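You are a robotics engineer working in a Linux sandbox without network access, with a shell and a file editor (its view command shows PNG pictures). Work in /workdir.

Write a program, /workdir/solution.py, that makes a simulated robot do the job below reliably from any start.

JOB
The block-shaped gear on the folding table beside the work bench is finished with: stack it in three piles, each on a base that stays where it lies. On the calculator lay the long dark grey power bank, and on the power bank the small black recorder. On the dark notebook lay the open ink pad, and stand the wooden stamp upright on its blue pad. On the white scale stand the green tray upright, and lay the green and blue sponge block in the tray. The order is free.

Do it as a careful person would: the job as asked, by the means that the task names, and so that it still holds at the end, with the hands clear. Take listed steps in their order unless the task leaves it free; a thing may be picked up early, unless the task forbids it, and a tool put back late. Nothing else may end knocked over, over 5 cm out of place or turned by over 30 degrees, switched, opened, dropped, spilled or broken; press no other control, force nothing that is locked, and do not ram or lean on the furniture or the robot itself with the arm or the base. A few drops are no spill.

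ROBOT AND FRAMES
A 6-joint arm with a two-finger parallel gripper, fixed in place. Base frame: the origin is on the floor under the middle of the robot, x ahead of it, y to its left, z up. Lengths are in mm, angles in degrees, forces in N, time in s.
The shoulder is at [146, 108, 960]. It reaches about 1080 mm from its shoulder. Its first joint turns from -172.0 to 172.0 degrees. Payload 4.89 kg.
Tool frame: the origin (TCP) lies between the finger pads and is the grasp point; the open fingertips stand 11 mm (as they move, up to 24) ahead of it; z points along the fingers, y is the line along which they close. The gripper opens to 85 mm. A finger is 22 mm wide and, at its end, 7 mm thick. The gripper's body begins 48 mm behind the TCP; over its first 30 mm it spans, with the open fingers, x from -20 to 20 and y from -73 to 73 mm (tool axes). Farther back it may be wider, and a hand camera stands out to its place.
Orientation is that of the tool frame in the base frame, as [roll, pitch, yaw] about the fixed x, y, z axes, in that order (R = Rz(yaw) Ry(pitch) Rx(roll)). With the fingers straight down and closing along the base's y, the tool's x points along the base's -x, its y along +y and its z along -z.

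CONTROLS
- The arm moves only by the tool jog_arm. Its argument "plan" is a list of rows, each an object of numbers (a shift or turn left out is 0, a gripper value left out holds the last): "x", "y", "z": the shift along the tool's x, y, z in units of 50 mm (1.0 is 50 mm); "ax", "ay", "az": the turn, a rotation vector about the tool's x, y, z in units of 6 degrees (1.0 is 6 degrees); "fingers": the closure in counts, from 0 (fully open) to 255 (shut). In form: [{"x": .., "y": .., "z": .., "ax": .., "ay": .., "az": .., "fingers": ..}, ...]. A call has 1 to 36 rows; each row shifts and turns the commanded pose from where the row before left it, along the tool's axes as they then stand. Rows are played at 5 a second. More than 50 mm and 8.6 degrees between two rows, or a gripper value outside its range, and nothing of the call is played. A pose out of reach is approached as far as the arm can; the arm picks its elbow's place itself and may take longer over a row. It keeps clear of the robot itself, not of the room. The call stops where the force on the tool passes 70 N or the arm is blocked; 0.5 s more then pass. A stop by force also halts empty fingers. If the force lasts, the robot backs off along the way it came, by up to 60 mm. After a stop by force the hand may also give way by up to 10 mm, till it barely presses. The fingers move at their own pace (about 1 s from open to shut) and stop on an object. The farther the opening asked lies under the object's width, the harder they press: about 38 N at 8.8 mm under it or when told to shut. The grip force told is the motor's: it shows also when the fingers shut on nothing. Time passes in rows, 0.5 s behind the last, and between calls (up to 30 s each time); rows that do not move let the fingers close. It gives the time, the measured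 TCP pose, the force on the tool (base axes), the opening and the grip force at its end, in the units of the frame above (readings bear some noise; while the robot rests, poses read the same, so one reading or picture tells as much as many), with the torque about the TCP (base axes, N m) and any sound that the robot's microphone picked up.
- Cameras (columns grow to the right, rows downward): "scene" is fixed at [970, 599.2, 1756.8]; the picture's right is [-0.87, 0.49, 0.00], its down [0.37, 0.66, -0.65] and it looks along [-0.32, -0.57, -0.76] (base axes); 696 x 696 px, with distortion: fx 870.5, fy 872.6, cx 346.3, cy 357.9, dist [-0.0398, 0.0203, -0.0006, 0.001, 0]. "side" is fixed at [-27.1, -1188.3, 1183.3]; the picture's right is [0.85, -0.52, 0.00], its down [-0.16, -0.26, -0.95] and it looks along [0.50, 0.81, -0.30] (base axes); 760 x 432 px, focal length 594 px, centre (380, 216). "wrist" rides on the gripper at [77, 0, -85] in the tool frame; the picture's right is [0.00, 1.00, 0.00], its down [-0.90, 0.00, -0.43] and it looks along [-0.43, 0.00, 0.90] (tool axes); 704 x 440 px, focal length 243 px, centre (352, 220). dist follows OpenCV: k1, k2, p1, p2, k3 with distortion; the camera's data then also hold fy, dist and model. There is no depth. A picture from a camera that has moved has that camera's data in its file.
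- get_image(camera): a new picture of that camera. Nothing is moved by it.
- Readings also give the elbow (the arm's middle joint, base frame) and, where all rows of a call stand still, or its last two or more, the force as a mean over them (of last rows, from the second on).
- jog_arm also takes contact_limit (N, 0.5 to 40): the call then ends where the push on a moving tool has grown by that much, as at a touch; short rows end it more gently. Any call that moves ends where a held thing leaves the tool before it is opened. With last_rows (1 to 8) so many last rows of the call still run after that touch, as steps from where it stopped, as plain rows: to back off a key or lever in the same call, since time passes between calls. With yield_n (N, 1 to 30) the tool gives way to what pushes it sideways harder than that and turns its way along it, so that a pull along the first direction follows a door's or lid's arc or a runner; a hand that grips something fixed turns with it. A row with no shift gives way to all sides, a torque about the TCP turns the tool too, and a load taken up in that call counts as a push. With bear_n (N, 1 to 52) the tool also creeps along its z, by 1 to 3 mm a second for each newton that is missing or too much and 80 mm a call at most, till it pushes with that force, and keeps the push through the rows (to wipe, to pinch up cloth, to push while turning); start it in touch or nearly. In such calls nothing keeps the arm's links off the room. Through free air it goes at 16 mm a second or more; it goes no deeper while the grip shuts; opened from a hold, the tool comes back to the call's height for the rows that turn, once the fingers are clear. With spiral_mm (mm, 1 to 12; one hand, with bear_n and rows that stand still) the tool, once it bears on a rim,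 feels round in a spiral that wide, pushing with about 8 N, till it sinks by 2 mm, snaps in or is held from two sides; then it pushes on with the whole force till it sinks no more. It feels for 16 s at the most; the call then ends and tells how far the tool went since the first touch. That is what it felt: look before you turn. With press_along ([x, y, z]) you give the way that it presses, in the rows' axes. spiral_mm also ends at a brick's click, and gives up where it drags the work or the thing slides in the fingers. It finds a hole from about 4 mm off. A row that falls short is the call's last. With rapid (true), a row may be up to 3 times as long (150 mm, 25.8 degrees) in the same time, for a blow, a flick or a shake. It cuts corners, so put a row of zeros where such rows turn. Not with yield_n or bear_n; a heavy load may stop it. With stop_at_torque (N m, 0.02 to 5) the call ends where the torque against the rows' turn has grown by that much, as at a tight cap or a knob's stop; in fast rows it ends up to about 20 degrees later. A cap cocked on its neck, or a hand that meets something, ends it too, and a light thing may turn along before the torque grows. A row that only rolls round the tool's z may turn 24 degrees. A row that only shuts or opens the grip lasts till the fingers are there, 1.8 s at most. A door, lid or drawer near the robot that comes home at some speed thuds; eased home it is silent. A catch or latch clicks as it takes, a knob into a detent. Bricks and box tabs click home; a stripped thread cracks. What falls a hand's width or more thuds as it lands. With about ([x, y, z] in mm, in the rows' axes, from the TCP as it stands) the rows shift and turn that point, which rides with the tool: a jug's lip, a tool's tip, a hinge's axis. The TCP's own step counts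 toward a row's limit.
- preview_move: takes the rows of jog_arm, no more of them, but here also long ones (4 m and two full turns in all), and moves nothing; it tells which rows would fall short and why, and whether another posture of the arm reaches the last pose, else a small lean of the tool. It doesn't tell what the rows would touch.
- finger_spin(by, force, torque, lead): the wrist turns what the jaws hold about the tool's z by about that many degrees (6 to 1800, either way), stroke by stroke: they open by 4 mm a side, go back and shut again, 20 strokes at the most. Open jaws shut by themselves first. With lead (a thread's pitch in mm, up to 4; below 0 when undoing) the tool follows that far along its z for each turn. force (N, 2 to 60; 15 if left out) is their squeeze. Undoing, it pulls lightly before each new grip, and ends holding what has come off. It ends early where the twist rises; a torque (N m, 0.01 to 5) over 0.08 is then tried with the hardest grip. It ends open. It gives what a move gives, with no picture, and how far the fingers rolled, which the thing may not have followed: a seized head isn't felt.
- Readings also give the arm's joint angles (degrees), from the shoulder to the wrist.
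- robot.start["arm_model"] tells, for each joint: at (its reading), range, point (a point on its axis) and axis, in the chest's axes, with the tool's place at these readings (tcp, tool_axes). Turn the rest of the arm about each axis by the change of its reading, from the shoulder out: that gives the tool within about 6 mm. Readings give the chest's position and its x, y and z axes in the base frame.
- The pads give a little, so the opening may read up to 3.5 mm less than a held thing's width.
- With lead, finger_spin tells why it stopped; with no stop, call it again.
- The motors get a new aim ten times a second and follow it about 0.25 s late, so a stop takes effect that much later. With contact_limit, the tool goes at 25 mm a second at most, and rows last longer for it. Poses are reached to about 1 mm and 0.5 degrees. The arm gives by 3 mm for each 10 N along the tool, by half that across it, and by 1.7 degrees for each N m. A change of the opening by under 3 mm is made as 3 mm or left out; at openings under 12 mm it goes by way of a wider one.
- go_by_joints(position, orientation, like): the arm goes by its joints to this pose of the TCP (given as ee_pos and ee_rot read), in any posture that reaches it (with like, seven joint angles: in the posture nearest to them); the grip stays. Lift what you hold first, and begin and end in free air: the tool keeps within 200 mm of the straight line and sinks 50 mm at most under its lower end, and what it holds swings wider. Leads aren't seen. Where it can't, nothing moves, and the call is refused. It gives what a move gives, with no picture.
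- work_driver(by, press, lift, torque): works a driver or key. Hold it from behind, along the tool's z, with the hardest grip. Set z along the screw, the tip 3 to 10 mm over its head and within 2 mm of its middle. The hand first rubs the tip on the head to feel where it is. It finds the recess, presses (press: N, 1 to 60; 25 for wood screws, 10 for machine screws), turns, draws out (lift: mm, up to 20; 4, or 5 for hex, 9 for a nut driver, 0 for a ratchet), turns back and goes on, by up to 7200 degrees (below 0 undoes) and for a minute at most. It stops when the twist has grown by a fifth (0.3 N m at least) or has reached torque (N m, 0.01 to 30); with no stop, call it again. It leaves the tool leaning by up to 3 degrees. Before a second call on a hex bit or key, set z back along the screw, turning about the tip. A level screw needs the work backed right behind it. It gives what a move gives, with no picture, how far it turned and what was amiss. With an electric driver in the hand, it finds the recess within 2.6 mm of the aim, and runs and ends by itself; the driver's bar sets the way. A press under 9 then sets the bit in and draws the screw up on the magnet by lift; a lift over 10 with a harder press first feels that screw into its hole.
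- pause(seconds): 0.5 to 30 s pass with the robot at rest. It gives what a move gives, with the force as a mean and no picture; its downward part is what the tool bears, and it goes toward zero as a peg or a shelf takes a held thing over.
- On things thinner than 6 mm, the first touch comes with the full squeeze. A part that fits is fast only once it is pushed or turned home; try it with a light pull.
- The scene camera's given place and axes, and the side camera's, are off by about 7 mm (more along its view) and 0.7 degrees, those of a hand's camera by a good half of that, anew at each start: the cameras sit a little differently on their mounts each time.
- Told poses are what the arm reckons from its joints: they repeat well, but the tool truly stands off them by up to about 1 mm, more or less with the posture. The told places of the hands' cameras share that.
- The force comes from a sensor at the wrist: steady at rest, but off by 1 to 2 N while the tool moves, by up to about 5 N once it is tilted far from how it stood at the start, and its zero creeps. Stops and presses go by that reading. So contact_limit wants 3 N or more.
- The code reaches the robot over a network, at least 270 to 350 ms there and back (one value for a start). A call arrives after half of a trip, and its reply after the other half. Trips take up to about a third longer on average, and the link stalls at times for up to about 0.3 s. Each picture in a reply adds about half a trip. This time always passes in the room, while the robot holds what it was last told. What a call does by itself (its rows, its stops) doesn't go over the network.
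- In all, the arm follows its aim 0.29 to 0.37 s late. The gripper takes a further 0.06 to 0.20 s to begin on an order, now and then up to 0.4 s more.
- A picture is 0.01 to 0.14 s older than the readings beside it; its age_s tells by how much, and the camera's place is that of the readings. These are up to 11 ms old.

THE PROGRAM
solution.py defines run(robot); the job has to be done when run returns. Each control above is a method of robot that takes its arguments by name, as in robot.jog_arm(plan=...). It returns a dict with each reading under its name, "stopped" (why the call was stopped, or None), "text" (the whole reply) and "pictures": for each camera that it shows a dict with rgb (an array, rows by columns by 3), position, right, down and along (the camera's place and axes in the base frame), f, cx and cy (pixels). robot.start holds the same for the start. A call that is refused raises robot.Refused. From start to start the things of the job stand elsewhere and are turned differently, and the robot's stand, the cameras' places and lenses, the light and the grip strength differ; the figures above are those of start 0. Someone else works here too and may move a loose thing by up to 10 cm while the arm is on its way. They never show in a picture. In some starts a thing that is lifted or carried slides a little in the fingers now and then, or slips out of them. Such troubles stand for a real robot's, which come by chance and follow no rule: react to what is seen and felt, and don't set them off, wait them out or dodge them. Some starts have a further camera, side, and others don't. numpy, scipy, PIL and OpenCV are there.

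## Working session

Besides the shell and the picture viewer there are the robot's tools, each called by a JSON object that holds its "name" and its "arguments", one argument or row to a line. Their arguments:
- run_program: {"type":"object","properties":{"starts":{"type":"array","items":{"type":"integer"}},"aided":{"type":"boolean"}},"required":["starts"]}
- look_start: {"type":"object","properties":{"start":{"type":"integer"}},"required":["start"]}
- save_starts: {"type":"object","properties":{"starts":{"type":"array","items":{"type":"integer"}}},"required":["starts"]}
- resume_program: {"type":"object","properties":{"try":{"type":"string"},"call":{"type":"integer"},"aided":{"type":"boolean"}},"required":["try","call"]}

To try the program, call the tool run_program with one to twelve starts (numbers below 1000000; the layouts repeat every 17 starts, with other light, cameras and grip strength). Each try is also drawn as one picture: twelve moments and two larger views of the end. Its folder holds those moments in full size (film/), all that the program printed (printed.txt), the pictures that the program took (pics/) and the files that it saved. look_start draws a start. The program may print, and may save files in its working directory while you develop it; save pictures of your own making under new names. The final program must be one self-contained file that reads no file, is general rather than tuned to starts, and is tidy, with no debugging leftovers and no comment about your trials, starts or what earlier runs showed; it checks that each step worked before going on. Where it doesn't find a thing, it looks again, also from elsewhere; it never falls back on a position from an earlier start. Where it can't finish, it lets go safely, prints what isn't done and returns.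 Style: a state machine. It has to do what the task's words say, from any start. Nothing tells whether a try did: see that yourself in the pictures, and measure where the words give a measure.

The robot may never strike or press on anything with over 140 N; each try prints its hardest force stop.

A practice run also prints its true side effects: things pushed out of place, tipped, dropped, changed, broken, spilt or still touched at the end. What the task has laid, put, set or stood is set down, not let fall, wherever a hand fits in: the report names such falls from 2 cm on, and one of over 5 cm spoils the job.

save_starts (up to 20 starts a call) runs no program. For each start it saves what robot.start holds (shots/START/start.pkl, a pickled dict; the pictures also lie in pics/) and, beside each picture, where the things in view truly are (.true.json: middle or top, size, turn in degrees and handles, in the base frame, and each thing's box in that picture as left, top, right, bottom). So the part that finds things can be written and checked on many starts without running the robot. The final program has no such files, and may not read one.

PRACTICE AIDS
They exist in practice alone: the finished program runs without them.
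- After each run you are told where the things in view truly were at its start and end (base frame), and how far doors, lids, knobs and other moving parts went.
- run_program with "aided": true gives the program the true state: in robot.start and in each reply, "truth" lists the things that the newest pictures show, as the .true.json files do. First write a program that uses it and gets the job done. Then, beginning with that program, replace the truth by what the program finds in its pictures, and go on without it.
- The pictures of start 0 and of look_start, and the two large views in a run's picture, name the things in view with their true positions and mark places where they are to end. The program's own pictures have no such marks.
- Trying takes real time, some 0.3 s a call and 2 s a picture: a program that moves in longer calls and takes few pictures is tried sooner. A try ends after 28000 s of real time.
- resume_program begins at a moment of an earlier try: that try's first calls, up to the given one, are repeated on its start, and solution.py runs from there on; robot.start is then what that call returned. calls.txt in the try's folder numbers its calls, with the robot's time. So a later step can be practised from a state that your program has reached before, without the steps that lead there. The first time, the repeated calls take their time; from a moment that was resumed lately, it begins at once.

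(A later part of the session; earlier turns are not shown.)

{"name": "run_program", "arguments": {
  "starts": [1012,1015,1019,65,66,67,68,69],
  "aided": true
}}

```text
start 1012: the program ran to its end; ended at 280 s after 134 calls; force stops 0; side effects: none; picture: runs/030_start1012/film.png
truly, at the start (base frame, mm): power bank middle [540.0, -60.0, 714.0], turned 0.0 degrees; calculator middle [690.0, -150.0, 710.0], turned 0.0 degrees; small recorder middle [540.0, -210.0, 715.0], turned 141.0 degrees; ink pad middle [589.0, -572.0, 708.0], turned 58.0 degrees; notebook middle [900.0, 50.0, 706.0], turned -90.0 degrees; rubber stamp middle [479.0, 150.0, 734.0], turned -78.0 degrees; ink pad top [620.0, -591.0, 714.0], turned 58.0 degrees; green parts tray middle [700.0, -350.0, 717.0], turned -90.0 degrees; kitchen scale pan top [700.0, 88.0, 718.0], turned 0.0 degrees; sponge middle [550.0, -328.0, 716.0]; pass tray top [700.0, -350.0, 704.0], turned -90.0 degrees; power bank key middle [565.0, -1.0, 728.0], slid to -0.0 (shut 0.0, open 2.0); kitchen scale middle [700.0, 70.0, 709.0], turned 0.0 degrees; kitchen scale tare button middle [755.0, -16.0, 719.0], slid to -0.0 (shut 0.0, open 2.0)
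truly, at the end (base frame, mm): power bank middle [692.0, -153.0, 730.0], turned 0.0 degrees; calculator middle [690.0, -150.0, 710.0], turned 0.0 degrees; small recorder middle [693.0, -165.0, 758.0], turned -180.0 degrees; ink pad middle [902.0, 48.0, 721.0], turned -180.0 degrees; notebook middle [900.0, 50.0, 706.0], turned -90.0 degrees; rubber stamp middle [904.0, 81.0, 761.0], turned 4.0 degrees; ink pad top [902.0, 84.0, 727.0], turned -180.0 degrees; green parts tray middle [701.0, 89.0, 735.0], turned -90.0 degrees; kitchen scale pan top [700.0, 88.0, 718.0], turned 0.0 degrees; sponge middle [701.0, 90.0, 738.0]; pass tray top [701.0, 89.0, 722.0], turned -90.0 degrees; kitchen scale tare button middle [755.0, -16.0, 719.0], slid to -0.0 (shut 0.0, open 2.0); power bank key middle [716.0, -95.0, 748.0], slid to -0.0 (shut 0.0, open 2.0); kitchen scale middle [700.0, 70.0, 709.0], turned 0.0 degrees; desk fan middle [889.0, -265.0, 899.0], turned 10.0 degrees; desk fan vanes middle [896.0, -306.0, 965.0], turned to -0.0 degrees (shut 0.0, open 180.0)
truly, parts that move: power bank key slides from 0 (shut) to 2 (open) mm: -0 at the start, -0 to -0 on the way, -0 at the end; kitchen scale tare button slides from 0 (shut) to 2 (open) mm: -0 at the start, -0 to -0 on the way, -0 at the end; desk fan vanes turns from 0 (shut) to 180 (open) degrees: -0 at the start, -0 to -0 on the way, -0 at the end; desk fan speed dial turns from 0 (shut) to 120 (open) degrees: 0 at the start, 0 to 0 on the way, 0 at the end
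All three piles are stacked.
END {'power bank': 1, 'recorder': 1, 'sponge': 1, 'ink pad': 1, 'stamp': 1, 'tray': 1} {} [134, 39]

start 1015: the program ran to its end; ended at 286 s after 137 calls; force stops 0; side effects: none; picture: runs/030_start1015/film.png
truly, at the start (base frame, mm): power bank middle [590.0, -10.0, 714.0], turned 0.0 degrees; calculator middle [740.0, -100.0, 710.0], turned 0.0 degrees; small recorder middle [605.0, -213.0, 715.0], turned -60.0 degrees; ink pad middle [667.0, -584.0, 708.0], turned -172.0 degrees; notebook middle [950.0, 100.0, 706.0], turned -90.0 degrees; rubber stamp middle [591.0, 134.0, 734.0], turned 56.0 degrees; ink pad top [662.0, -548.0, 714.0], turned -172.0 degrees; green parts tray middle [750.0, -300.0, 717.0], turned -90.0 degrees; kitchen scale pan top [750.0, 138.0, 718.0], turned 0.0 degrees; sponge middle [605.0, -355.0, 716.0]; pass tray top [750.0, -300.0, 704.0], turned -90.0 degrees; power bank key middle [615.0, 49.0, 728.0], slid to -0.0 (shut 0.0, open 2.0); kitchen scale middle [750.0, 120.0, 709.0], turned 0.0 degrees; kitchen scale tare button middle [805.0, 34.0, 719.0], slid to -0.0 (shut 0.0, open 2.0)
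truly, at the end (base frame, mm): power bank middle [741.0, -100.0, 730.0], turned 0.0 degrees; calculator middle [740.0, -100.0, 710.0], turned 0.0 degrees; small recorder middle [742.0, -113.0, 758.0], turned 0.0 degrees; ink pad middle [951.0, 96.0, 721.0], turned -90.0 degrees; notebook middle [950.0, 100.0, 706.0], turned -90.0 degrees; rubber stamp middle [914.0, 96.0, 761.0], turned 93.0 degrees; ink pad top [915.0, 96.0, 727.0], turned -90.0 degrees; green parts tray middle [751.0, 138.0, 735.0], turned -90.0 degrees; kitchen scale pan top [750.0, 138.0, 718.0], turned 0.0 degrees; sponge middle [751.0, 138.0, 738.0]; pass tray top [751.0, 138.0, 722.0], turned -90.0 degrees; power bank key middle [766.0, -42.0, 748.0], slid to -0.0 (shut 0.0, open 2.0); kitchen scale tare button middle [805.0, 34.0, 719.0], slid to -0.0 (shut 0.0, open 2.0); kitchen scale middle [750.0, 120.0, 709.0], turned 0.0 degrees; desk fan middle [939.0, -215.0, 899.0], turned 10.0 degrees; desk fan vanes middle [946.0, -256.0, 965.0], turned to -0.0 degrees (shut 0.0, open 180.0)
truly, parts that move: power bank key slides from 0 (shut) to 2 (open) mm: -0 at the start, -0 to -0 on the way, -0 at the end; kitchen scale tare button slides from 0 (shut) to 2 (open) mm: -0 at the start, -0 to -0 on the way, -0 at the end; desk fan vanes turns from 0 (shut) to 180 (open) degrees: -0 at the start, -0 to -0 on the way, -0 at the end; desk fan speed dial turns from 0 (shut) to 120 (open) degrees: 0 at the start, 0 to 0 on the way, 0 at the end
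All three piles are stacked.
END {'power bank': 1, 'recorder': 1, 'sponge': 1, 'ink pad': 1, 'stamp': 1, 'tray': 1} {} [137, 40]

start 1019: the program ran to its end; ended at 408 s after 198 calls; force stops 0; side effects: none; picture: runs/030_start1019/film.png
truly, at the start (base frame, mm): power bank middle [566.0, -34.0, 714.0], turned -173.0 degrees; calculator middle [740.0, -100.0, 710.0], turned 0.0 degrees; small recorder middle [603.0, -194.0, 715.0], turned 24.0 degrees; ink pad middle [634.0, -533.0, 708.0], turned 63.0 degrees; notebook middle [950.0, 100.0, 706.0], turned -90.0 degrees; rubber stamp middle [587.0, 233.0, 734.0], turned 106.0 degrees; ink pad top [666.0, -550.0, 714.0], turned 63.0 degrees; green parts tray middle [750.0, -300.0, 717.0], turned -90.0 degrees; kitchen scale pan top [750.0, 138.0, 718.0], turned 0.0 degrees; sponge middle [629.0, -347.0, 716.0]; pass tray top [750.0, -300.0, 704.0], turned -90.0 degrees; power bank key middle [549.0, -96.0, 728.0], slid to -0.0 (shut 0.0, open 2.0)
truly, at the end (base frame, mm): power bank middle [740.0, -100.0, 730.0], turned -179.0 degrees; calculator middle [740.0, -100.0, 710.0], turned 0.0 degrees; small recorder middle [740.0, -90.0, 760.0], turned 1.0 degrees; ink pad middle [952.0, 95.0, 721.0], turned -90.0 degrees; notebook middle [950.0, 100.0, 706.0], turned -90.0 degrees; rubber stamp middle [911.0, 98.0, 761.0], turned 89.0 degrees; ink pad top [916.0, 95.0, 727.0], turned -90.0 degrees; green parts tray middle [752.0, 139.0, 735.0], turned -90.0 degrees; kitchen scale pan top [750.0, 138.0, 718.0], turned 0.0 degrees; sponge middle [752.0, 140.0, 738.0]; pass tray top [752.0, 139.0, 722.0], turned -90.0 degrees; kitchen scale tare button middle [805.0, 34.0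, 719.0], slid to -0.0 (shut 0.0, open 2.0); kitchen scale middle [750.0, 120.0, 709.0], turned 0.0 degrees; power bank key middle [716.0, -160.0, 741.0], slid to -0.0 (shut 0.0, open 2.0); desk fan middle [939.0, -215.0, 899.0], turned 10.0 degrees; desk fan vanes middle [946.0, -256.0, 965.0], turned to 0.0 degrees (shut 0.0, open 180.0)
truly, parts that move: power bank key slides from 0 (shut) to 2 (open) mm: -0 at the start, -0 to -0 on the way, -0 at the end; desk fan vanes turns from 0 (shut) to 180 (open) degrees: -0 at the start, -0 to -0 on the way, 0 at the end; desk fan speed dial turns from 0 (shut) to 120 (open) degrees: 0 at the start, 0 to 0 on the way, 0 at the end; kitchen scale tare button slides from 0 (shut) to 2 (open) mm: -0 at the start, -0 to -0 on the way, -0 at the end
The ink pad slipped from the fingers.
The ink pad is not yet in its place on the notebook; trying again.
The ink pad slipped from the fingers.
The ink pad is not yet in its place on the notebook; trying again.
The ink pad slipped from the fingers.
The ink pad is not yet in its place on the notebook; trying again.
The ink pad slipped from the fingers.
The ink pad is not yet in its place on the notebook; trying again.
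All three piles are stacked.
END {'power bank': 1, 'recorder': 1, 'sponge': 1, 'ink pad': 5, 'stamp': 1, 'tray': 1} {} [198, 56]

start 65: the program ran to its end; ended at 264 s after 133 calls; force stops 0; side effects: none; picture: runs/030_start65/film.png
truly, at the start (base frame, mm): power bank middle [590.0, -60.0, 714.0], turned 0.0 degrees; calculator middle [740.0, -150.0, 710.0], turned 0.0 degrees; small recorder middle [574.0, -220.0, 715.0], turned -92.0 degrees; ink pad middle [628.0, -532.0, 708.0], turned -169.0 degrees; notebook middle [950.0, 50.0, 706.0], turned -90.0 degrees; rubber stamp middle [529.0, 97.0, 734.0], turned 166.0 degrees; ink pad top [621.0, -497.0, 714.0], turned -169.0 degrees; green parts tray middle [750.0, -350.0, 717.0], turned -90.0 degrees; kitchen scale pan top [750.0, 88.0, 718.0], turned 0.0 degrees; sponge middle [589.0, -331.0, 716.0]; pass tray top [750.0, -350.0, 704.0], turned -90.0 degrees; power bank key middle [615.0, -1.0, 728.0], slid to -0.0 (shut 0.0, open 2.0); kitchen scale middle [750.0, 70.0, 709.0], turned 0.0 degrees; kitchen scale tare button middle [805.0, -16.0, 719.0], slid to -0.0 (shut 0.0, open 2.0)
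truly, at the end (base frame, mm): power bank middle [739.0, -152.0, 730.0], turned -1.0 degrees; calculator middle [740.0, -150.0, 710.0], turned 0.0 degrees; small recorder middle [740.0, -167.0, 758.0], turned 179.0 degrees; ink pad middle [953.0, 49.0, 721.0], turned -90.0 degrees; notebook middle [950.0, 50.0, 706.0], turned -90.0 degrees; rubber stamp middle [916.0, 49.0, 761.0], turned 89.0 degrees; ink pad top [917.0, 49.0, 727.0], turned -90.0 degrees; green parts tray middle [748.0, 89.0, 735.0], turned -90.0 degrees; kitchen scale pan top [750.0, 88.0, 718.0], turned 0.0 degrees; sponge middle [747.0, 95.0, 738.0]; pass tray top [748.0, 89.0, 722.0], turned -90.0 degrees; power bank key middle [765.0, -95.0, 748.0], slid to -0.0 (shut 0.0, open 2.0); kitchen scale tare button middle [805.0, -16.0, 719.0], slid to -0.0 (shut 0.0, open 2.0); kitchen scale middle [750.0, 70.0, 709.0], turned 0.0 degrees; desk fan middle [939.0, -265.0, 899.0], turned 10.0 degrees; desk fan vanes middle [946.0, -306.0, 965.0], turned to -0.0 degrees (shut 0.0, open 180.0)
truly, parts that move: power bank key slides from 0 (shut) to 2 (open) mm: -0 at the start, -0 to -0 on the way, -0 at the end; kitchen scale tare button slides from 0 (shut) to 2 (open) mm: -0 at the start, -0 to -0 on the way, -0 at the end; desk fan vanes turns from 0 (shut) to 180 (open) degrees: -0 at the start, -0 to -0 on the way, -0 at the end; desk fan speed dial turns from 0 (shut) to 120 (open) degrees: 0 at the start, 0 to 0 on the way, 0 at the end
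All three piles are stacked.
END {'power bank': 1, 'recorder': 1, 'sponge': 1, 'ink pad': 1, 'stamp': 1, 'tray': 1} {} [133, 39]

start 66: the program ran to its end; ended at 307 s after 141 calls; force stops 0; side effects: none; picture: runs/030_start66/film.png
truly, at the start (base frame, mm): power bank middle [590.0, 40.0, 714.0], turned 0.0 degrees; calculator middle [740.0, -50.0, 710.0], turned 0.0 degrees; small recorder middle [623.0, -128.0, 715.0], turned -2.0 degrees; ink pad middle [696.0, -473.0, 708.0], turned 178.0 degrees; notebook middle [959.0, 116.0, 706.0], turned -162.0 degrees; rubber stamp middle [510.0, 255.0, 734.0], turned -159.0 degrees; ink pad top [697.0, -437.0, 714.0], turned 178.0 degrees; green parts tray middle [750.0, -250.0, 717.0], turned -90.0 degrees; kitchen scale pan top [750.0, 188.0, 718.0], turned 0.0 degrees; sponge middle [642.0, -260.0, 716.0]; pass tray top [750.0, -250.0, 704.0], turned -90.0 degrees; power bank key middle [615.0, 99.0, 728.0], slid to -0.0 (shut 0.0, open 2.0)
truly, at the end (base frame, mm): power bank middle [739.0, -49.0, 730.0], turned 0.0 degrees; calculator middle [740.0, -50.0, 710.0], turned 0.0 degrees; small recorder middle [740.0, -63.0, 758.0], turned 0.0 degrees; ink pad middle [937.0, 128.0, 721.0], turned -162.0 degrees; notebook middle [959.0, 116.0, 706.0], turned -162.0 degrees; rubber stamp middle [924.0, 164.0, 761.0], turned -162.0 degrees; ink pad top [926.0, 163.0, 727.0], turned -162.0 degrees; green parts tray middle [749.0, 189.0, 735.0], turned -90.0 degrees; kitchen scale pan top [750.0, 188.0, 718.0], turned 0.0 degrees; sponge middle [749.0, 188.0, 738.0]; pass tray top [749.0, 189.0, 722.0], turned -90.0 degrees; power bank key middle [764.0, 9.0, 748.0], slid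 to -0.0 (shut 0.0, open 2.0); kitchen scale tare button middle [805.0, 84.0, 719.0], slid to -0.0 (shut 0.0, open 2.0); kitchen scale middle [750.0, 170.0, 709.0], turned 0.0 degrees; desk fan middle [939.0, -165.0, 899.0], turned 10.0 degrees; desk fan vanes middle [946.0, -206.0, 965.0], turned to -0.0 degrees (shut 0.0, open 180.0)
truly, parts that move: power bank key slides from 0 (shut) to 2 (open) mm: -0 at the start, -0 to -0 on the way, -0 at the end; desk fan vanes turns from 0 (shut) to 180 (open) degrees: -0 at the start, -0 to -0 on the way, -0 at the end; desk fan speed dial turns from 0 (shut) to 120 (open) degrees: 0 at the start, 0 to 0 on the way, 0 at the end; kitchen scale tare button slides from 0 (shut) to 2 (open) mm: -0 at the start, -0 to -0 on the way, -0 at the end
All three piles are stacked.
END {'power bank': 1, 'recorder': 1, 'sponge': 1, 'ink pad': 1, 'stamp': 1, 'tray': 1} {} [141, 41]

start 67: the program ran to its end; ended at 285 s after 138 calls; force stops 0; side effects: none; picture: runs/030_start67/film.png
truly, at the start (base frame, mm): power bank middle [566.0, -34.0, 714.0], turned -173.0 degrees; calculator middle [740.0, -100.0, 710.0], turned 0.0 degrees; small recorder middle [603.0, -194.0, 715.0], turned 24.0 degrees; ink pad middle [634.0, -533.0, 708.0], turned 63.0 degrees; notebook middle [950.0, 100.0, 706.0], turned -90.0 degrees; rubber stamp middle [587.0, 233.0, 734.0], turned 106.0 degrees; ink pad top [666.0, -550.0, 714.0], turned 63.0 degrees; green parts tray middle [750.0, -300.0, 717.0], turned -90.0 degrees; kitchen scale pan top [750.0, 138.0, 718.0], turned 0.0 degrees; sponge middle [629.0, -347.0, 716.0]; pass tray top [750.0, -300.0, 704.0], turned -90.0 degrees; power bank key middle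 [549.0, -96.0, 728.0], slid to -0.0 (shut 0.0, open 2.0); sticky notes middle [660.0, -720.0, 705.0], turned -90.0 degrees
truly, at the end (base frame, mm): power bank middle [741.0, -101.0, 730.0], turned -180.0 degrees; calculator middle [740.0, -100.0, 710.0], turned 0.0 degrees; small recorder middle [740.0, -89.0, 760.0], turned 0.0 degrees; ink pad middle [951.0, 98.0, 721.0], turned -90.0 degrees; notebook middle [950.0, 100.0, 706.0], turned -90.0 degrees; rubber stamp middle [915.0, 98.0, 761.0], turned 89.0 degrees; ink pad top [915.0, 98.0, 727.0], turned -90.0 degrees; green parts tray middle [751.0, 138.0, 735.0], turned -90.0 degrees; kitchen scale pan top [750.0, 138.0, 718.0], turned 0.0 degrees; sponge middle [751.0, 139.0, 738.0]; pass tray top [751.0, 138.0, 722.0], turned -90.0 degrees; kitchen scale tare button middle [805.0, 34.0, 719.0], slid to -0.0 (shut 0.0, open 2.0); kitchen scale middle [750.0, 120.0, 709.0], turned 0.0 degrees; desk fan middle [939.0, -215.0, 899.0], turned 10.0 degrees; desk fan vanes middle [946.0, -256.0, 965.0], turned to -0.0 degrees (shut 0.0, open 180.0); desk fan speed dial middle [951.0, -284.0, 747.0], turned to 0.0 degrees (shut 0.0, open 120.0)
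truly, parts that move: power bank key slides from 0 (shut) to 2 (open) mm: -0 at the start, -0 to -0 on the way, -0 at the end; desk fan vanes turns from 0 (shut) to 180 (open) degrees: -0 at the start, -0 to -0 on the way, -0 at the end; desk fan speed dial turns from 0 (shut) to 120 (open) degrees: 0 at the start, 0 to 0 on the way, 0 at the end; kitchen scale tare button slides from 0 (shut) to 2 (open) mm: -0 at the start, -0 to -0 on the way, -0 at the end
All three piles are stacked.
END {'power bank': 1, 'recorder': 1, 'sponge': 1, 'ink pad': 1, 'stamp': 1, 'tray': 1} {} [138, 40]

start 68: the program ran to its end; ended at 330 s after 157 calls; force stops 0; side effects: none; picture: runs/030_start68/film.png
truly, at the start (base frame, mm): power bank middle [540.0, -10.0, 714.0], turned 0.0 degrees; calculator middle [690.0, -100.0, 710.0], turned 0.0 degrees; small recorder middle [549.0, -155.0, 715.0], turned 0.0 degrees; ink pad middle [585.0, -530.0, 708.0], turned 66.0 degrees; notebook middle [900.0, 100.0, 706.0], turned -90.0 degrees; rubber stamp middle [546.0, 172.0, 734.0], turned -17.0 degrees; ink pad top [618.0, -545.0, 714.0], turned 66.0 degrees; green parts tray middle [700.0, -300.0, 717.0], turned -90.0 degrees; kitchen scale pan top [700.0, 138.0, 718.0], turned 0.0 degrees; sponge middle [570.0, -368.0, 716.0]; pass tray top [700.0, -300.0, 704.0], turned -90.0 degrees; power bank key middle [565.0, 49.0, 728.0], slid to -0.0 (shut 0.0, open 2.0)
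truly, at the end (base frame, mm): power bank middle [690.0, -100.0, 730.0], turned 0.0 degrees; calculator middle [690.0, -100.0, 710.0], turned 0.0 degrees; small recorder middle [691.0, -112.0, 758.0], turned 0.0 degrees; ink pad middle [900.0, 98.0, 721.0], turned 180.0 degrees; notebook middle [900.0, 100.0, 706.0], turned -90.0 degrees; rubber stamp middle [897.0, 133.0, 761.0], turned 2.0 degrees; ink pad top [900.0, 134.0, 727.0], turned 180.0 degrees; green parts tray middle [699.0, 139.0, 735.0], turned -90.0 degrees; kitchen scale pan top [700.0, 138.0, 718.0], turned 0.0 degrees; sponge middle [699.0, 139.0, 738.0]; pass tray top [699.0, 139.0, 722.0], turned -90.0 degrees; kitchen scale tare button middle [755.0, 34.0, 719.0], slid to -0.0 (shut 0.0, open 2.0); power bank key middle [715.0, -42.0, 748.0], slid to -0.0 (shut 0.0, open 2.0); kitchen scale middle [700.0, 120.0, 709.0], turned 0.0 degrees; desk fan middle [889.0, -215.0, 899.0], turned 10.0 degrees; desk fan vanes middle [896.0, -256.0, 965.0], turned to -0.0 degrees (shut 0.0, open 180.0)
truly, parts that move: power bank key slides from 0 (shut) to 2 (open) mm: -0 at the start, -0 to -0 on the way, -0 at the end; desk fan vanes turns from 0 (shut) to 180 (open) degrees: -0 at the start, -0 to -0 on the way, -0 at the end; desk fan speed dial turns from 0 (shut) to 120 (open) degrees: 0 at the start, 0 to 0 on the way, 0 at the end; kitchen scale tare button slides from 0 (shut) to 2 (open) mm: -0 at the start, -0 to -0 on the way, -0 at the end
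The ink pad slipped from the fingers.
The ink pad is not yet in its place on the notebook; trying again.
All three piles are stacked.
END {'power bank': 1, 'recorder': 1, 'sponge': 1, 'ink pad': 2, 'stamp': 1, 'tray': 1} {} [157, 46]

start 69: the program ran to its end; ended at 294 s after 136 calls; force stops 0; side effects: none; picture: runs/030_start69/film.png
truly, at the start (base frame, mm): power bank middle [590.0, 40.0, 714.0], turned 0.0 degrees; calculator middle [740.0, -50.0, 710.0], turned 0.0 degrees; small recorder middle [624.0, -123.0, 715.0], turned 134.0 degrees; ink pad middle [658.0, -415.0, 708.0], turned 94.0 degrees; notebook middle [932.0, 122.0, 706.0], turned 180.0 degrees; rubber stamp middle [523.0, 185.0, 734.0], turned 171.0 degrees; ink pad top [694.0, -412.0, 714.0], turned 94.0 degrees; green parts tray middle [750.0, -250.0, 717.0], turned -90.0 degrees; kitchen scale pan top [750.0, 188.0, 718.0], turned 0.0 degrees; sponge middle [589.0, -241.0, 716.0]; pass tray top [750.0, -250.0, 704.0], turned -90.0 degrees; power bank key middle [615.0, 99.0, 728.0], slid to -0.0 (shut 0.0, open 2.0); kitchen scale middle [750.0, 170.0, 709.0], turned 0.0 degrees; kitchen scale tare button middle [805.0, 84.0, 719.0], slid to -0.0 (shut 0.0, open 2.0)
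truly, at the end (base frame, mm): power bank middle [741.0, -50.0, 730.0], turned 0.0 degrees; calculator middle [740.0, -50.0, 710.0], turned 0.0 degrees; small recorder middle [741.0, -63.0, 758.0], turned 0.0 degrees; ink pad middle [916.0, 133.0, 721.0], turned 180.0 degrees; notebook middle [932.0, 122.0, 706.0], turned 180.0 degrees; rubber stamp middle [916.0, 168.0, 761.0], turned -180.0 degrees; ink pad top [916.0, 169.0, 727.0], turned 180.0 degrees; green parts tray middle [750.0, 186.0, 735.0], turned -90.0 degrees; kitchen scale pan top [750.0, 188.0, 718.0], turned 0.0 degrees; sponge middle [750.0, 185.0, 738.0]; pass tray top [750.0, 186.0, 722.0], turned -90.0 degrees; power bank key middle [766.0, 8.0, 748.0], slid to -0.0 (shut 0.0, open 2.0); kitchen scale tare button middle [805.0, 84.0, 719.0], slid to -0.0 (shut 0.0, open 2.0); kitchen scale middle [750.0, 170.0, 709.0], turned 0.0 degrees; desk fan middle [939.0, -165.0, 899.0], turned 10.0 degrees; desk fan vanes middle [946.0, -206.0, 965.0], turned to -0.0 degrees (shut 0.0, open 180.0)
truly, parts that move: power bank key slides from 0 (shut) to 2 (open) mm: -0 at the start, -0 to -0 on the way, -0 at the end; kitchen scale tare button slides from 0 (shut) to 2 (open) mm: -0 at the start, -0 to -0 on the way, -0 at the end; desk fan vanes turns from 0 (shut) to 180 (open) degrees: -0 at the start, -0 to -0 on the way, -0 at the end; desk fan speed dial turns from 0 (shut) to 120 (open) degrees: 0 at the start, 0 to 0 on the way, 0 at the end
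All three piles are stacked.
END {'power bank': 1, 'recorder': 1, 'sponge': 1, 'ink pad': 1, 'stamp': 1, 'tray': 1} {} [136, 40]
```

```bash
cd /workdir; grep -n "REACH ink" -A16 runs/030_start1019/out.txt | grep -v "^--" | cut -c1-230 | head -95; echo; grep -n "REACH ink" -A16 runs/030_start68/out.txt | cut -c1-230 | head -20
```

```text
150:REACH ink pad notebook cpu 24
151-    #72 jog 7 {'contact_limit': 6}  [666.4, -549.4, 721.8] [179.8, -0.2, 62.7] F [0.7, 0.5, 0.9] w 85.2 0.1 t 163.1  
152-    #73 picture 22
153-       * ink pad 0.72/0.92   at [635.0, -534.0, 700.0] tilt 0 err [0.8, -0.7, 0.5] yaw -0.1 truetilt 0 from 131
154-GRIP ink pad notebook cpu 24
155-    #74 jog 1  69 [666.7, -549.7, 724.7] [179.9, -0.2, 62.7] F [1.0, 0.6, 4.4] w 72.5 21.5 t 165.4  
156-CARRY ink pad notebook cpu 24
157-    #75 jog 3   [666.0, -549.3, 741.4] [179.8, -0.2, 62.7] F [-0.4, 0.4, 0.0] w 72.5 21.3 t 167.6  
158-    #76 jog 36   [638.0, -414.0, 745.4] [-180.0, 0.0, 102.5] F [0.6, -0.2, 0.4] w 62.3 0.1 t 169.8 stopped in row 7: the held thing left the tool; the commanded pose is now the measured one 
159-RELEASE ink pad notebook cpu 25
160-    #77 jog 1  0 [638.1, -414.1, 745.5] [180.0, -0.2, 102.5] F [0.2, -0.3, 0.5] w 85.2 0.0 t 171.6  
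161-    #78 jog 1   [638.1, -414.0, 745.5] [180.0, -0.2, 102.5] F [0.4, -0.3, 0.7] w 85.2 0.1 t 172.9  
162-LOCATE ink pad notebook cpu 25
163-    #79 jog 3   [638.2, -413.9, 806.2] [180.0, -0.2, 102.5] F [0.1, 0.3, 0.0] w 85.2 0.0 t 174.7  
164-    #80 jog 2   [610.9, -450.2, 858.9] [179.9, 0.0, 104.9] F [-0.1, 0.6, 0.2] w 85.2 0.0 t 176.1  
165-    CHANGE ink pad [634.0, -533.0, 708.0] -> [624.0, -481.0, 708.0] 0
166-    #81 picture 23
182:REACH ink pad notebook cpu 27
183-    #88 jog 7 {'contact_limit': 6}  [660.3, -486.0, 721.5] [179.9, -0.2, 81.2] F [-0.2, -0.3, 0.6] w 85.2 0.0 t 195.6  
184-    #89 picture 26
185-       * ink pad 0.72/0.92   at [625.0, -482.0, 700.0] tilt 0 err [0.9, -0.6, 0.5] yaw 0.6 truetilt 0 from 132
186-GRIP ink pad notebook cpu 27
187-    #90 jog 1  69 [660.7, -486.6, 724.6] [-180.0, 0.0, 81.2] F [0.0, 0.1, 8.3] w 72.5 21.8 t 197.8  
188-CARRY ink pad notebook cpu 27
189-    #91 jog 3   [660.0, -486.3, 741.0] [179.9, -0.2, 81.2] F [0.2, -0.3, -0.3] w 72.5 21.6 t 199.9  
190-    #92 jog 35   [589.8, -191.1, 744.9] [-179.7, 0.2, 158.9] F [0.0, -0.2, 0.2] w 62.3 0.0 t 203.5 stopped in row 14: the held thing left the tool; the commanded pose is now the measured one 
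191-RELEASE ink pad notebook cpu 27
192-    #93 jog 1  0 [589.8, -190.9, 744.8] [-179.7, 0.1, 158.9] F [0.2, -0.4, 0.7] w 85.2 0.1 t 205.1  
193-    #94 jog 1   [589.8, -191.0, 744.8] [-179.7, 0.1, 158.9] F [0.6, -0.4, 0.3] w 85.2 0.0 t 206.3  
194-LOCATE ink pad notebook cpu 27
195-    #95 jog 3   [589.4, -190.5, 806.4] [-179.7, 0.1, 158.9] F [-0.3, 0.0, 0.2] w 85.2 0.1 t 208.0  
196-    #96 jog 2   [603.1, -239.7, 859.0] [179.7, 0.2, 149.9] F [-0.6, 0.0, 1.2] w 85.2 0.0 t 209.5  
197-    CHANGE ink pad [624.0, -481.0, 708.0] -> [577.0, -271.0, 708.0] 0
198-    #97 picture 27
214:REACH ink pad notebook cpu 29
215-    #104 jog 7 {'contact_limit': 6}  [596.5, -240.8, 721.7] [-179.9, 0.1, 149.1] F [0.1, 0.3, 1.0] w 85.2 0.0 t 228.5  
216-    #105 picture 30
217-       * ink pad 0.72/0.92   at [578.0, -271.0, 700.0] tilt 0 err [1.3, 0.5, 0.5] yaw 0.2 truetilt 0 from 131
218-GRIP ink pad notebook cpu 29
219-    #106 jog 1  69 [596.3, -240.8, 724.4] [-179.7, 0.2, 149.1] F [-0.6, 1.5, 7.7] w 72.5 21.5 t 230.7  
220-CARRY ink pad notebook cpu 29
221-    #107 jog 3   [596.5, -241.0, 741.8] [-179.9, 0.1, 149.1] F [0.2, -0.1, 0.7] w 72.5 0.2 t 232.8  
222-RELEASE ink pad notebook cpu 30
223-    #108 jog 1  0 [596.5, -241.0, 742.0] [-179.9, 0.1, 149.1] F [0.1, -0.4, 0.7] w 85.2 0.0 t 234.4  
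224-    #109 jog 1   [596.8, -240.6, 743.1] [-179.9, 0.1, 149.1] F [-0.1, 0.0, 0.8] w 85.2 0.1 t 235.7  
225-LOCATE ink pad notebook cpu 30
226-    #110 jog 3   [596.3, -240.6, 805.6] [-179.9, 0.1, 149.1] F [-0.1, -0.3, 0.5] w 85.2 0.2 t 237.4  
227-    #111 jog 2   [604.5, -287.1, 859.5] [179.6, -0.3, 149.9] F [-0.3, -0.3, 0.4] w 85.2 0.0 t 238.8  
228-    #112 picture 31
229-         tray 0.70/0.75 0.70/0.75  at [751.0, -301.0, 700.0] tilt 0 err [0.1, -0.6, 0.5] yaw 0.0 truetilt 0 from 164
230-       find ink pad True 1 0.74  at [579.0, -272.0, 700.0] tilt 0 err [1.5, -0.4, 0.5] yaw 0.6 truetilt 0
245:REACH ink pad notebook cpu 32
246-    #119 jog 7 {'contact_limit': 6}  [597.8, -241.0, 721.7] [-180.0, 0.1, 149.3] F [0.3, 0.0, 1.6] w 85.2 0.1 t 256.8  
247-    #120 picture 34
248-       * ink pad 0.73/0.92   at [579.0, -272.0, 700.0] tilt 0 err [0.8, -0.3, 0.5] yaw 0.4 truetilt 0 from 130
249-GRIP ink pad notebook cpu 32
250-    #121 jog 1  69 [597.9, -241.1, 724.3] [-179.7, 0.3, 149.2] F [-1.0, 0.5, 9.2] w 72.5 22.3 t 259.1  
251-CARRY ink pad notebook cpu 32
252-    #122 jog 3   [597.7, -241.2, 741.6] [179.9, 0.1, 149.3] F [0.4, 0.0, -0.4] w 72.5 21.9 t 261.1  
253-    #123 jog 25   [588.1, -136.4, 744.5] [-179.4, -0.1, 174.1] F [0.2, -0.1, 0.7] w 62.3 0.0 t 263.0 stopped in row 5: the held thing left the tool; the commanded pose is now the measured one 
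254-RELEASE ink pad notebook cpu 32
255-    #124 jog 1  0 [588.2, -136.4, 744.6] [-179.5, -0.1, 174.1] F [0.0, -0.6, 0.9] w 85.2 0.0 t 264.6  
256-    #125 jog 1   [588.2, -136.4, 744.5] [-179.5, -0.1, 174.1] F [0.4, -0.5, 0.4] w 85.2 0.1 t 265.9  
257-LOCATE ink pad notebook cpu 32
258-    #126 jog 3   [588.1, -136.2, 806.4] [-179.5, -0.1, 174.1] F [0.1, -0.6, 0.3] w 85.2 0.1 t 267.6  
259-    #127 jog 2   [613.3, -179.0, 858.6] [-180.0, 0.0, 165.1] F [0.3, 0.0, 1.2] w 85.2 0.0 t 269.0  
260-    CHANGE ink pad [578.0, -271.0, 708.0] -> [575.0, -241.0, 708.0] 0
261-    #128 picture 35
277:REACH ink pad notebook cpu 34
278-    #135 jog 7 {'contact_limit': 6}  [589.1, -208.1, 721.7] [180.0, 0.1, 158.1] F [0.6, 0.3, 1.1] w 85.2 0.3 t 286.2  
279-    #136 picture 38
280-       * ink pad 0.71/0.92   at [576.0, -241.0, 700.0] tilt 0 err [1.4, 0.2, 0.5] yaw 0.2 truetilt 0 from 131
281-GRIP ink pad notebook cpu 34
282-    #137 jog 1  69 [589.8, -208.6, 724.4] [-179.7, 0.2, 158.1] F [-0.7, 0.0, 7.7] w 72.5 22.3 t 288.5  
283-CARRY ink pad notebook cpu 34
284-    #138 jog 3   [589.6, -208.1, 741.4] [-180.0, 0.1, 158.1] F [-0.2, 0.2, 0.0] w 72.5 22.5 t 290.5  
285-    #139 jog 24   [804.9, 139.1, 761.6] [-179.9, -0.2, -115.0] F [-0.3, -0.6, -0.1] w 72.5 22.1 t 296.4  
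286-    #140 picture 39
287-      held ink pad at [837.0, 124.0, 740.0] tilt 0 err [-0.2, 1.2, 3.5] yaw -0.0 truetilt 0
288-         scale 0.42/0.49 0.56/0.48  at [751.0, 122.0, 700.0] tilt 0 err [0.8, 1.5, 0.0] from 386
289-    #141 jog 6   [915.8, 95.8, 753.2] [179.9, -0.1, -90.2] F [-0.1, 0.2, 0.5] w 72.5 21.9 t 299.6  
290-    #142 picture 40
291-      held ink pad at [951.0, 96.0, 731.0] tilt 0 err [0.0, 0.7, 4.0] yaw -0.2 truetilt 0
292-         notebook 0.28/0.69 0.54/0.69  at [951.0, 95.0, 700.0] tilt 0 err [1.2, -5.1, -0.0] yaw 0.0 truetilt 0 from 159
293-SET_DOWN ink pad notebook cpu 35

163:REACH ink pad notebook cpu 25
164-    #79 jog 7 {'contact_limit': 6}  [631.7, -496.1, 720.9] [-180.0, 0.0, 66.3] F [0.2, 0.0, 0.2] w 84.8 0.2 t 176.3  
165-    #80 picture 24
166-       * ink pad 0.75/0.92   at [600.0, -482.0, 700.0] tilt 0 err [-0.9, 0.2, 0.5] yaw -0.4 truetilt 0 from 125
167-GRIP ink pad notebook cpu 25
168-    #81 jog 1  69 [632.2, -496.7, 724.3] [-179.9, 0.1, 66.3] F [0.5, 0.4, 3.4] w 72.3 25.7 t 178.5  
169-CARRY ink pad notebook cpu 25
170-    #82 jog 3   [631.8, -496.4, 740.8] [179.9, 0.0, 66.3] F [-0.1, -0.1, -1.0] w 72.3 25.5 t 180.5  
171-    #83 jog 36   [561.5, -164.0, 745.6] [179.9, 0.2, 115.5] F [0.2, -0.2, -0.6] w 56.4 0.0 t 184.5 stopped in row 16: the held thing left the tool; the commanded pose is now the measured one 
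172-RELEASE ink pad notebook cpu 25
173-    #84 jog 1  0 [561.5, -164.0, 745.5] [179.9, 0.1, 115.5] F [-0.3, 0.1, -0.2] w 85.3 0.0 t 186.1  
174-    #85 jog 1   [561.5, -163.9, 745.5] [179.9, 0.1, 115.5] F [-0.3, 0.0, -0.4] w 85.3 0.1 t 187.3  
175-LOCATE ink pad notebook cpu 25
176-    #86 jog 3   [561.6, -163.7, 806.2] [179.8, 0.1, 115.5] F [-0.6, -0.3, 0.1] w 85.3 0.1 t 188.9  
177-    #87 jog 3   [537.1, -208.1, 858.7] [180.0, -0.1, 105.1] F [0.5, 0.4, -0.2] w 85.3 0.0 t 190.5  
178-    CHANGE ink pad [601.0, -482.0, 708.0] -> [527.0, -222.0, 708.0] 0
179-    #88 picture 25
--
196:REACH ink pad notebook cpu 27
197-    #95 jog 7 {'contact_limit': 6}  [559.9, -210.1, 721.7] [179.9, 0.1, 110.2] F [-0.3, 0.2, 0.1] w 85.3 0.0 t 209.9  
```

```bash
cd /workdir; for r in runs/030_*; do echo "== $r"; grep -A12 "^WITHDRAW" $r/out.txt | grep -v "^   [a-z]" | cut -c1-150; done
```

```text
== runs/030_start1012
WITHDRAW ink pad scale cpu 27
    #133 jog 4   [773.2, 13.2, 960.0] [-179.8, 0.0, -120.2] F [-0.2, 0.1, 0.6] w 84.8 0.1 t 279.2  
    #134 picture 39
         stamp 0.69/1.00 0.71/1.00  at [903.0, 82.0, 726.0] tilt 0 err [-0.6, 0.6, -1.0] yaw 3.3 truetilt 0 from 220
         sponge 0.54/1.00 0.54/1.00  at [700.0, 90.0, 722.0] tilt 0 err [-0.7, 0.5, -0.5] yaw nan truetilt None from 246
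         tray 0.72/1.00 0.74/1.00  at [700.0, 89.0, 718.0] tilt 0 err [-0.6, 0.4, 0.5] yaw 0.5 truetilt 0 from 248
         power bank 0.69/0.46 0.71/0.46  at [692.0, -152.0, 716.0] tilt 3 err [-0.2, 0.5, -0.3] yaw 0.5 truetilt 3 from 248
         ink pad 0.57/0.86 0.59/0.86  at [902.0, 48.0, 712.0] tilt 0 err [-0.0, 0.7, -0.5] yaw -0.1 truetilt 0 from 249
         scale 0.79/0.84 0.80/0.84  at [699.0, 70.0, 700.0] tilt 0 err [-0.6, 0.2, -0.0] from 271
         notebook 0.49/0.56 0.58/0.54  at [900.0, 51.0, 700.0] tilt 0 err [-0.3, 1.2, -0.0] yaw 0.3 truetilt 0 from 247
END {'power bank': 1, 'recorder': 1, 'sponge': 1, 'ink pad': 1, 'stamp': 1, 'tray': 1} {} [134, 39] cpu 27
== runs/030_start1015
WITHDRAW tray scale cpu 27
    #136 jog 4   [816.7, 55.6, 958.1] [179.6, 0.0, -120.0] F [0.9, 0.9, -0.9] w 85.2 0.1 t 284.9  
    #137 picture 40
         stamp 0.71/1.00 0.72/1.00  at [915.0, 96.0, 726.0] tilt 0 err [0.6, 0.3, -1.0] yaw 0.1 truetilt 0 from 269
         sponge 0.56/1.00 0.57/1.00  at [752.0, 140.0, 722.0] tilt 0 err [0.6, 1.7, -0.5] yaw nan truetilt None from 233
         tray 0.57/1.00 0.58/1.00  at [752.0, 139.0, 718.0] tilt 0 err [0.8, 0.8, 0.5] yaw -0.4 truetilt 0 from 235
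         power bank 0.82/0.45 0.81/0.46  at [742.0, -99.0, 716.0] tilt 3 err [0.5, 0.2, -0.2] yaw 0.4 truetilt 3 from 235
         ink pad 0.66/0.90 0.67/0.90  at [949.0, 96.0, 712.0] tilt 0 err [-1.8, 0.3, -0.5] yaw -0.4 truetilt 0 from 321
         scale 0.74/0.84 0.75/0.84  at [751.0, 120.0, 700.0] tilt 0 err [0.6, 0.5, 0.0] from 259
         notebook 0.57/0.89 0.58/0.89  at [951.0, 94.0, 700.0] tilt 0 err [0.7, -5.6, -0.0] yaw -0.1 truetilt 0 from 204
END {'power bank': 1, 'recorder': 1, 'sponge': 1, 'ink pad': 1, 'stamp': 1, 'tray': 1} {} [137, 40] cpu 28
== runs/030_start1019
WITHDRAW tray scale cpu 45
    #197 jog 4   [816.7, 62.0, 959.4] [179.9, -0.3, -120.2] F [0.1, -0.2, 0.7] w 85.2 0.1 t 406.9  
    #198 picture 56
         stamp 0.75/1.00 0.78/1.00  at [913.0, 98.0, 726.0] tilt 0 err [1.6, 0.4, -1.0] yaw -0.3 truetilt 0 from 272
         sponge 0.49/1.00 0.50/1.00  at [753.0, 140.0, 722.0] tilt 0 err [0.5, 0.3, -0.5] yaw nan truetilt None from 239
         tray 0.76/1.00 0.76/1.00  at [753.0, 140.0, 718.0] tilt 0 err [0.6, 1.1, 0.5] yaw -0.2 truetilt 0 from 241
         ink pad 0.68/0.88 0.69/0.88  at [952.0, 96.0, 712.0] tilt 0 err [-0.7, 1.1, -0.5] yaw -1.2 truetilt 0 from 327
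         scale 0.80/0.84 0.81/0.84  at [751.0, 121.0, 700.0] tilt 0 err [1.0, 0.6, 0.0] from 246
         notebook 0.68/0.89 0.69/0.89  at [951.0, 95.0, 700.0] tilt 0 err [1.2, -5.1, -0.0] yaw 0.0 truetilt 0 from 159
END {'power bank': 1, 'recorder': 1, 'sponge': 1, 'ink pad': 5, 'stamp': 1, 'tray': 1} {} [198, 56] cpu 46
== runs/030_start65
WITHDRAW notebook scale cpu 27
    #132 jog 4   [814.2, 9.0, 958.3] [-179.7, 0.1, -120.0] F [0.2, 0.1, -0.3] w 85.3 0.1 t 263.0  
    #133 picture 39
         stamp 0.70/1.00 0.73/1.00  at [916.0, 51.0, 726.0] tilt 0 err [0.2, 1.5, -1.0] yaw -0.5 truetilt 0 from 178
         sponge 0.53/1.00 0.54/1.00  at [746.0, 96.0, 722.0] tilt 0 err [-1.2, 1.3, -0.5] yaw nan truetilt None from 232
         tray 0.64/1.00 0.74/1.00  at [749.0, 93.0, 718.0] tilt 0 err [0.7, 3.8, 0.5] yaw -2.0 truetilt 0 from 243
         ink pad 0.69/0.94 0.71/0.93  at [952.0, 49.0, 712.0] tilt 0 err [-1.2, -0.1, -0.5] yaw -1.2 truetilt 0 from 226
         scale 0.79/0.84 0.81/0.84  at [749.0, 72.0, 700.0] tilt 0 err [-0.6, 1.8, 0.0] from 180
         notebook 0.58/0.91 0.71/0.72  at [949.0, 45.0, 700.0] tilt 0 err [-1.0, -5.2, 0.0] yaw -0.8 truetilt 0 from 238
END {'power bank': 1, 'recorder': 1, 'sponge': 1, 'ink pad': 1, 'stamp': 1, 'tray': 1} {} [133, 39] cpu 27
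== runs/030_start66
WITHDRAW tray scale cpu 40
    #140 jog 4   [808.5, 108.7, 959.0] [179.8, 0.1, -104.9] F [0.0, 0.3, -0.5] w 85.1 0.1 t 306.0  
    #141 picture 41
         stamp 0.61/1.00 0.69/1.00  at [920.0, 165.0, 726.0] tilt 0 err [-4.2, 0.9, -1.0] yaw 1.2 truetilt 0 from 276
         sponge 0.48/1.00 0.52/1.00  at [747.0, 189.0, 722.0] tilt 0 err [-1.6, 1.2, -0.5] yaw nan truetilt None from 242
         tray 0.67/0.97 0.69/0.95  at [747.0, 190.0, 718.0] tilt 0 err [-2.0, 0.8, 0.5] yaw 0.2 truetilt 0 from 244
         power bank 0.60/0.49 0.68/0.50  at [737.0, -47.0, 716.0] tilt 3 err [-1.8, 1.6, -0.2] yaw -0.0 truetilt 3 from 244
         ink pad 0.61/0.86 0.63/0.85  at [933.0, 130.0, 712.0] tilt 0 err [-4.2, 1.8, -0.5] yaw 0.1 truetilt 0 from 314
         scale 0.61/0.84 0.71/0.84  at [749.0, 171.0, 700.0] tilt 0 err [-1.1, 0.9, 0.0] from 201
         notebook 0.41/0.83 0.58/0.96  at [952.0, 113.0, 700.0] tilt 0 err [-6.5, -2.5, -0.0] yaw -0.2 truetilt 0 from 249
END {'power bank': 1, 'recorder': 1, 'sponge': 1, 'ink pad': 1, 'stamp': 1, 'tray': 1} {} [141, 41] cpu 41
== runs/030_start67
WITHDRAW tray scale cpu 36
    #137 jog 4   [817.6, 60.5, 959.3] [179.6, 0.2, -119.8] F [0.6, 0.0, -0.3] w 85.1 0.1 t 284.0  
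    #138 picture 40
         stamp 0.74/1.00 0.77/1.00  at [917.0, 99.0, 726.0] tilt 0 err [2.0, 0.9, -1.0] yaw 0.6 truetilt 0 from 262
         sponge 0.52/1.00 0.53/1.00  at [752.0, 139.0, 722.0] tilt 0 err [0.8, 0.4, -0.5] yaw nan truetilt None from 226
         tray 0.71/1.00 0.74/1.00  at [752.0, 138.0, 718.0] tilt 0 err [0.9, 0.4, 0.5] yaw 0.8 truetilt 0 from 228
         ink pad 0.62/0.91 0.62/0.92  at [950.0, 99.0, 712.0] tilt 0 err [-1.0, 1.1, -0.5] yaw 0.2 truetilt 0 from 313
         scale 0.72/0.84 0.77/0.84  at [751.0, 120.0, 700.0] tilt 0 err [1.1, -0.2, -0.0] from 141
         notebook 0.61/0.90 0.63/0.89  at [951.0, 95.0, 700.0] tilt 0 err [0.9, -5.2, -0.0] yaw 0.4 truetilt 0 from 198
END {'power bank': 1, 'recorder': 1, 'sponge': 1, 'ink pad': 1, 'stamp': 1, 'tray': 1} {} [138, 40] cpu 37
== runs/030_start68
WITHDRAW stamp scale cpu 35
    #156 jog 5   [766.8, 64.8, 959.5] [180.0, -0.3, -105.2] F [-0.2, 0.2, -0.4] w 85.3 0.0 t 329.3  
    #157 picture 46
         stamp 0.59/0.87 0.62/0.86  at [897.0, 134.0, 726.0] tilt 0 err [-0.3, 0.9, -1.0] yaw 0.5 truetilt 0 from 238
         sponge 0.55/1.00 0.55/1.00  at [699.0, 140.0, 722.0] tilt 0 err [0.3, 1.1, -0.5] yaw nan truetilt None from 235
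         tray 0.69/1.00 0.69/1.00  at [699.0, 140.0, 718.0] tilt 0 err [0.5, 0.8, 0.5] yaw -0.1 truetilt 0 from 237
         power bank 0.74/0.46 0.74/0.45  at [690.0, -99.0, 716.0] tilt 3 err [0.1, 0.5, -0.2] yaw 0.2 truetilt 3 from 237
         ink pad 0.57/0.88 0.62/0.87  at [900.0, 98.0, 712.0] tilt 0 err [-0.3, 0.4, -0.5] yaw -0.4 truetilt 0 from 273
         scale 0.75/0.84 0.75/0.84  at [700.0, 120.0, 700.0] tilt 0 err [-0.1, 0.5, 0.0] from 260
         notebook 0.48/0.69 0.54/0.75  at [900.0, 96.0, 700.0] tilt 0 err [0.5, -4.5, 0.0] yaw -0.0 truetilt 0 from 213
END {'power bank': 1, 'recorder': 1, 'sponge': 1, 'ink pad': 2, 'stamp': 1, 'tray': 1} {} [157, 46] cpu 36
== runs/030_start69
WITHDRAW tray scale cpu 39
    #135 jog 4   [810.2, 107.7, 959.0] [179.9, 0.5, -120.0] F [0.6, 0.4, 0.1] w 85.2 0.1 t 293.3  
    #136 picture 40
         stamp 0.66/1.00 0.70/1.00  at [917.0, 169.0, 726.0] tilt 0 err [0.5, 1.4, -1.0] yaw -0.2 truetilt 0 from 272
         sponge 0.45/1.00 0.46/1.00  at [751.0, 186.0, 722.0] tilt 0 err [0.7, 1.3, -0.5] yaw nan truetilt None from 236
         tray 0.72/1.00 0.73/1.00  at [751.0, 187.0, 718.0] tilt 0 err [1.0, 1.2, 0.5] yaw 0.3 truetilt 0 from 238
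         power bank 0.52/0.48 0.60/0.48  at [741.0, -48.0, 716.0] tilt 3 err [0.2, 1.6, -0.3] yaw 0.2 truetilt 3 from 239
         ink pad 0.56/0.87 0.56/0.86  at [915.0, 135.0, 712.0] tilt 0 err [-1.3, 1.8, -0.5] yaw -0.2 truetilt 0 from 301
         scale 0.73/0.85 0.74/0.85  at [751.0, 171.0, 700.0] tilt 0 err [0.5, 1.5, -0.0] from 261
         notebook 0.59/0.96 0.68/0.97  at [927.0, 121.0, 700.0] tilt 0 err [-5.0, -1.2, -0.0] yaw 0.0 truetilt 0 from 222
END {'power bank': 1, 'recorder': 1, 'sponge': 1, 'ink pad': 1, 'stamp': 1, 'tray': 1} {} [136, 40] cpu 39
```

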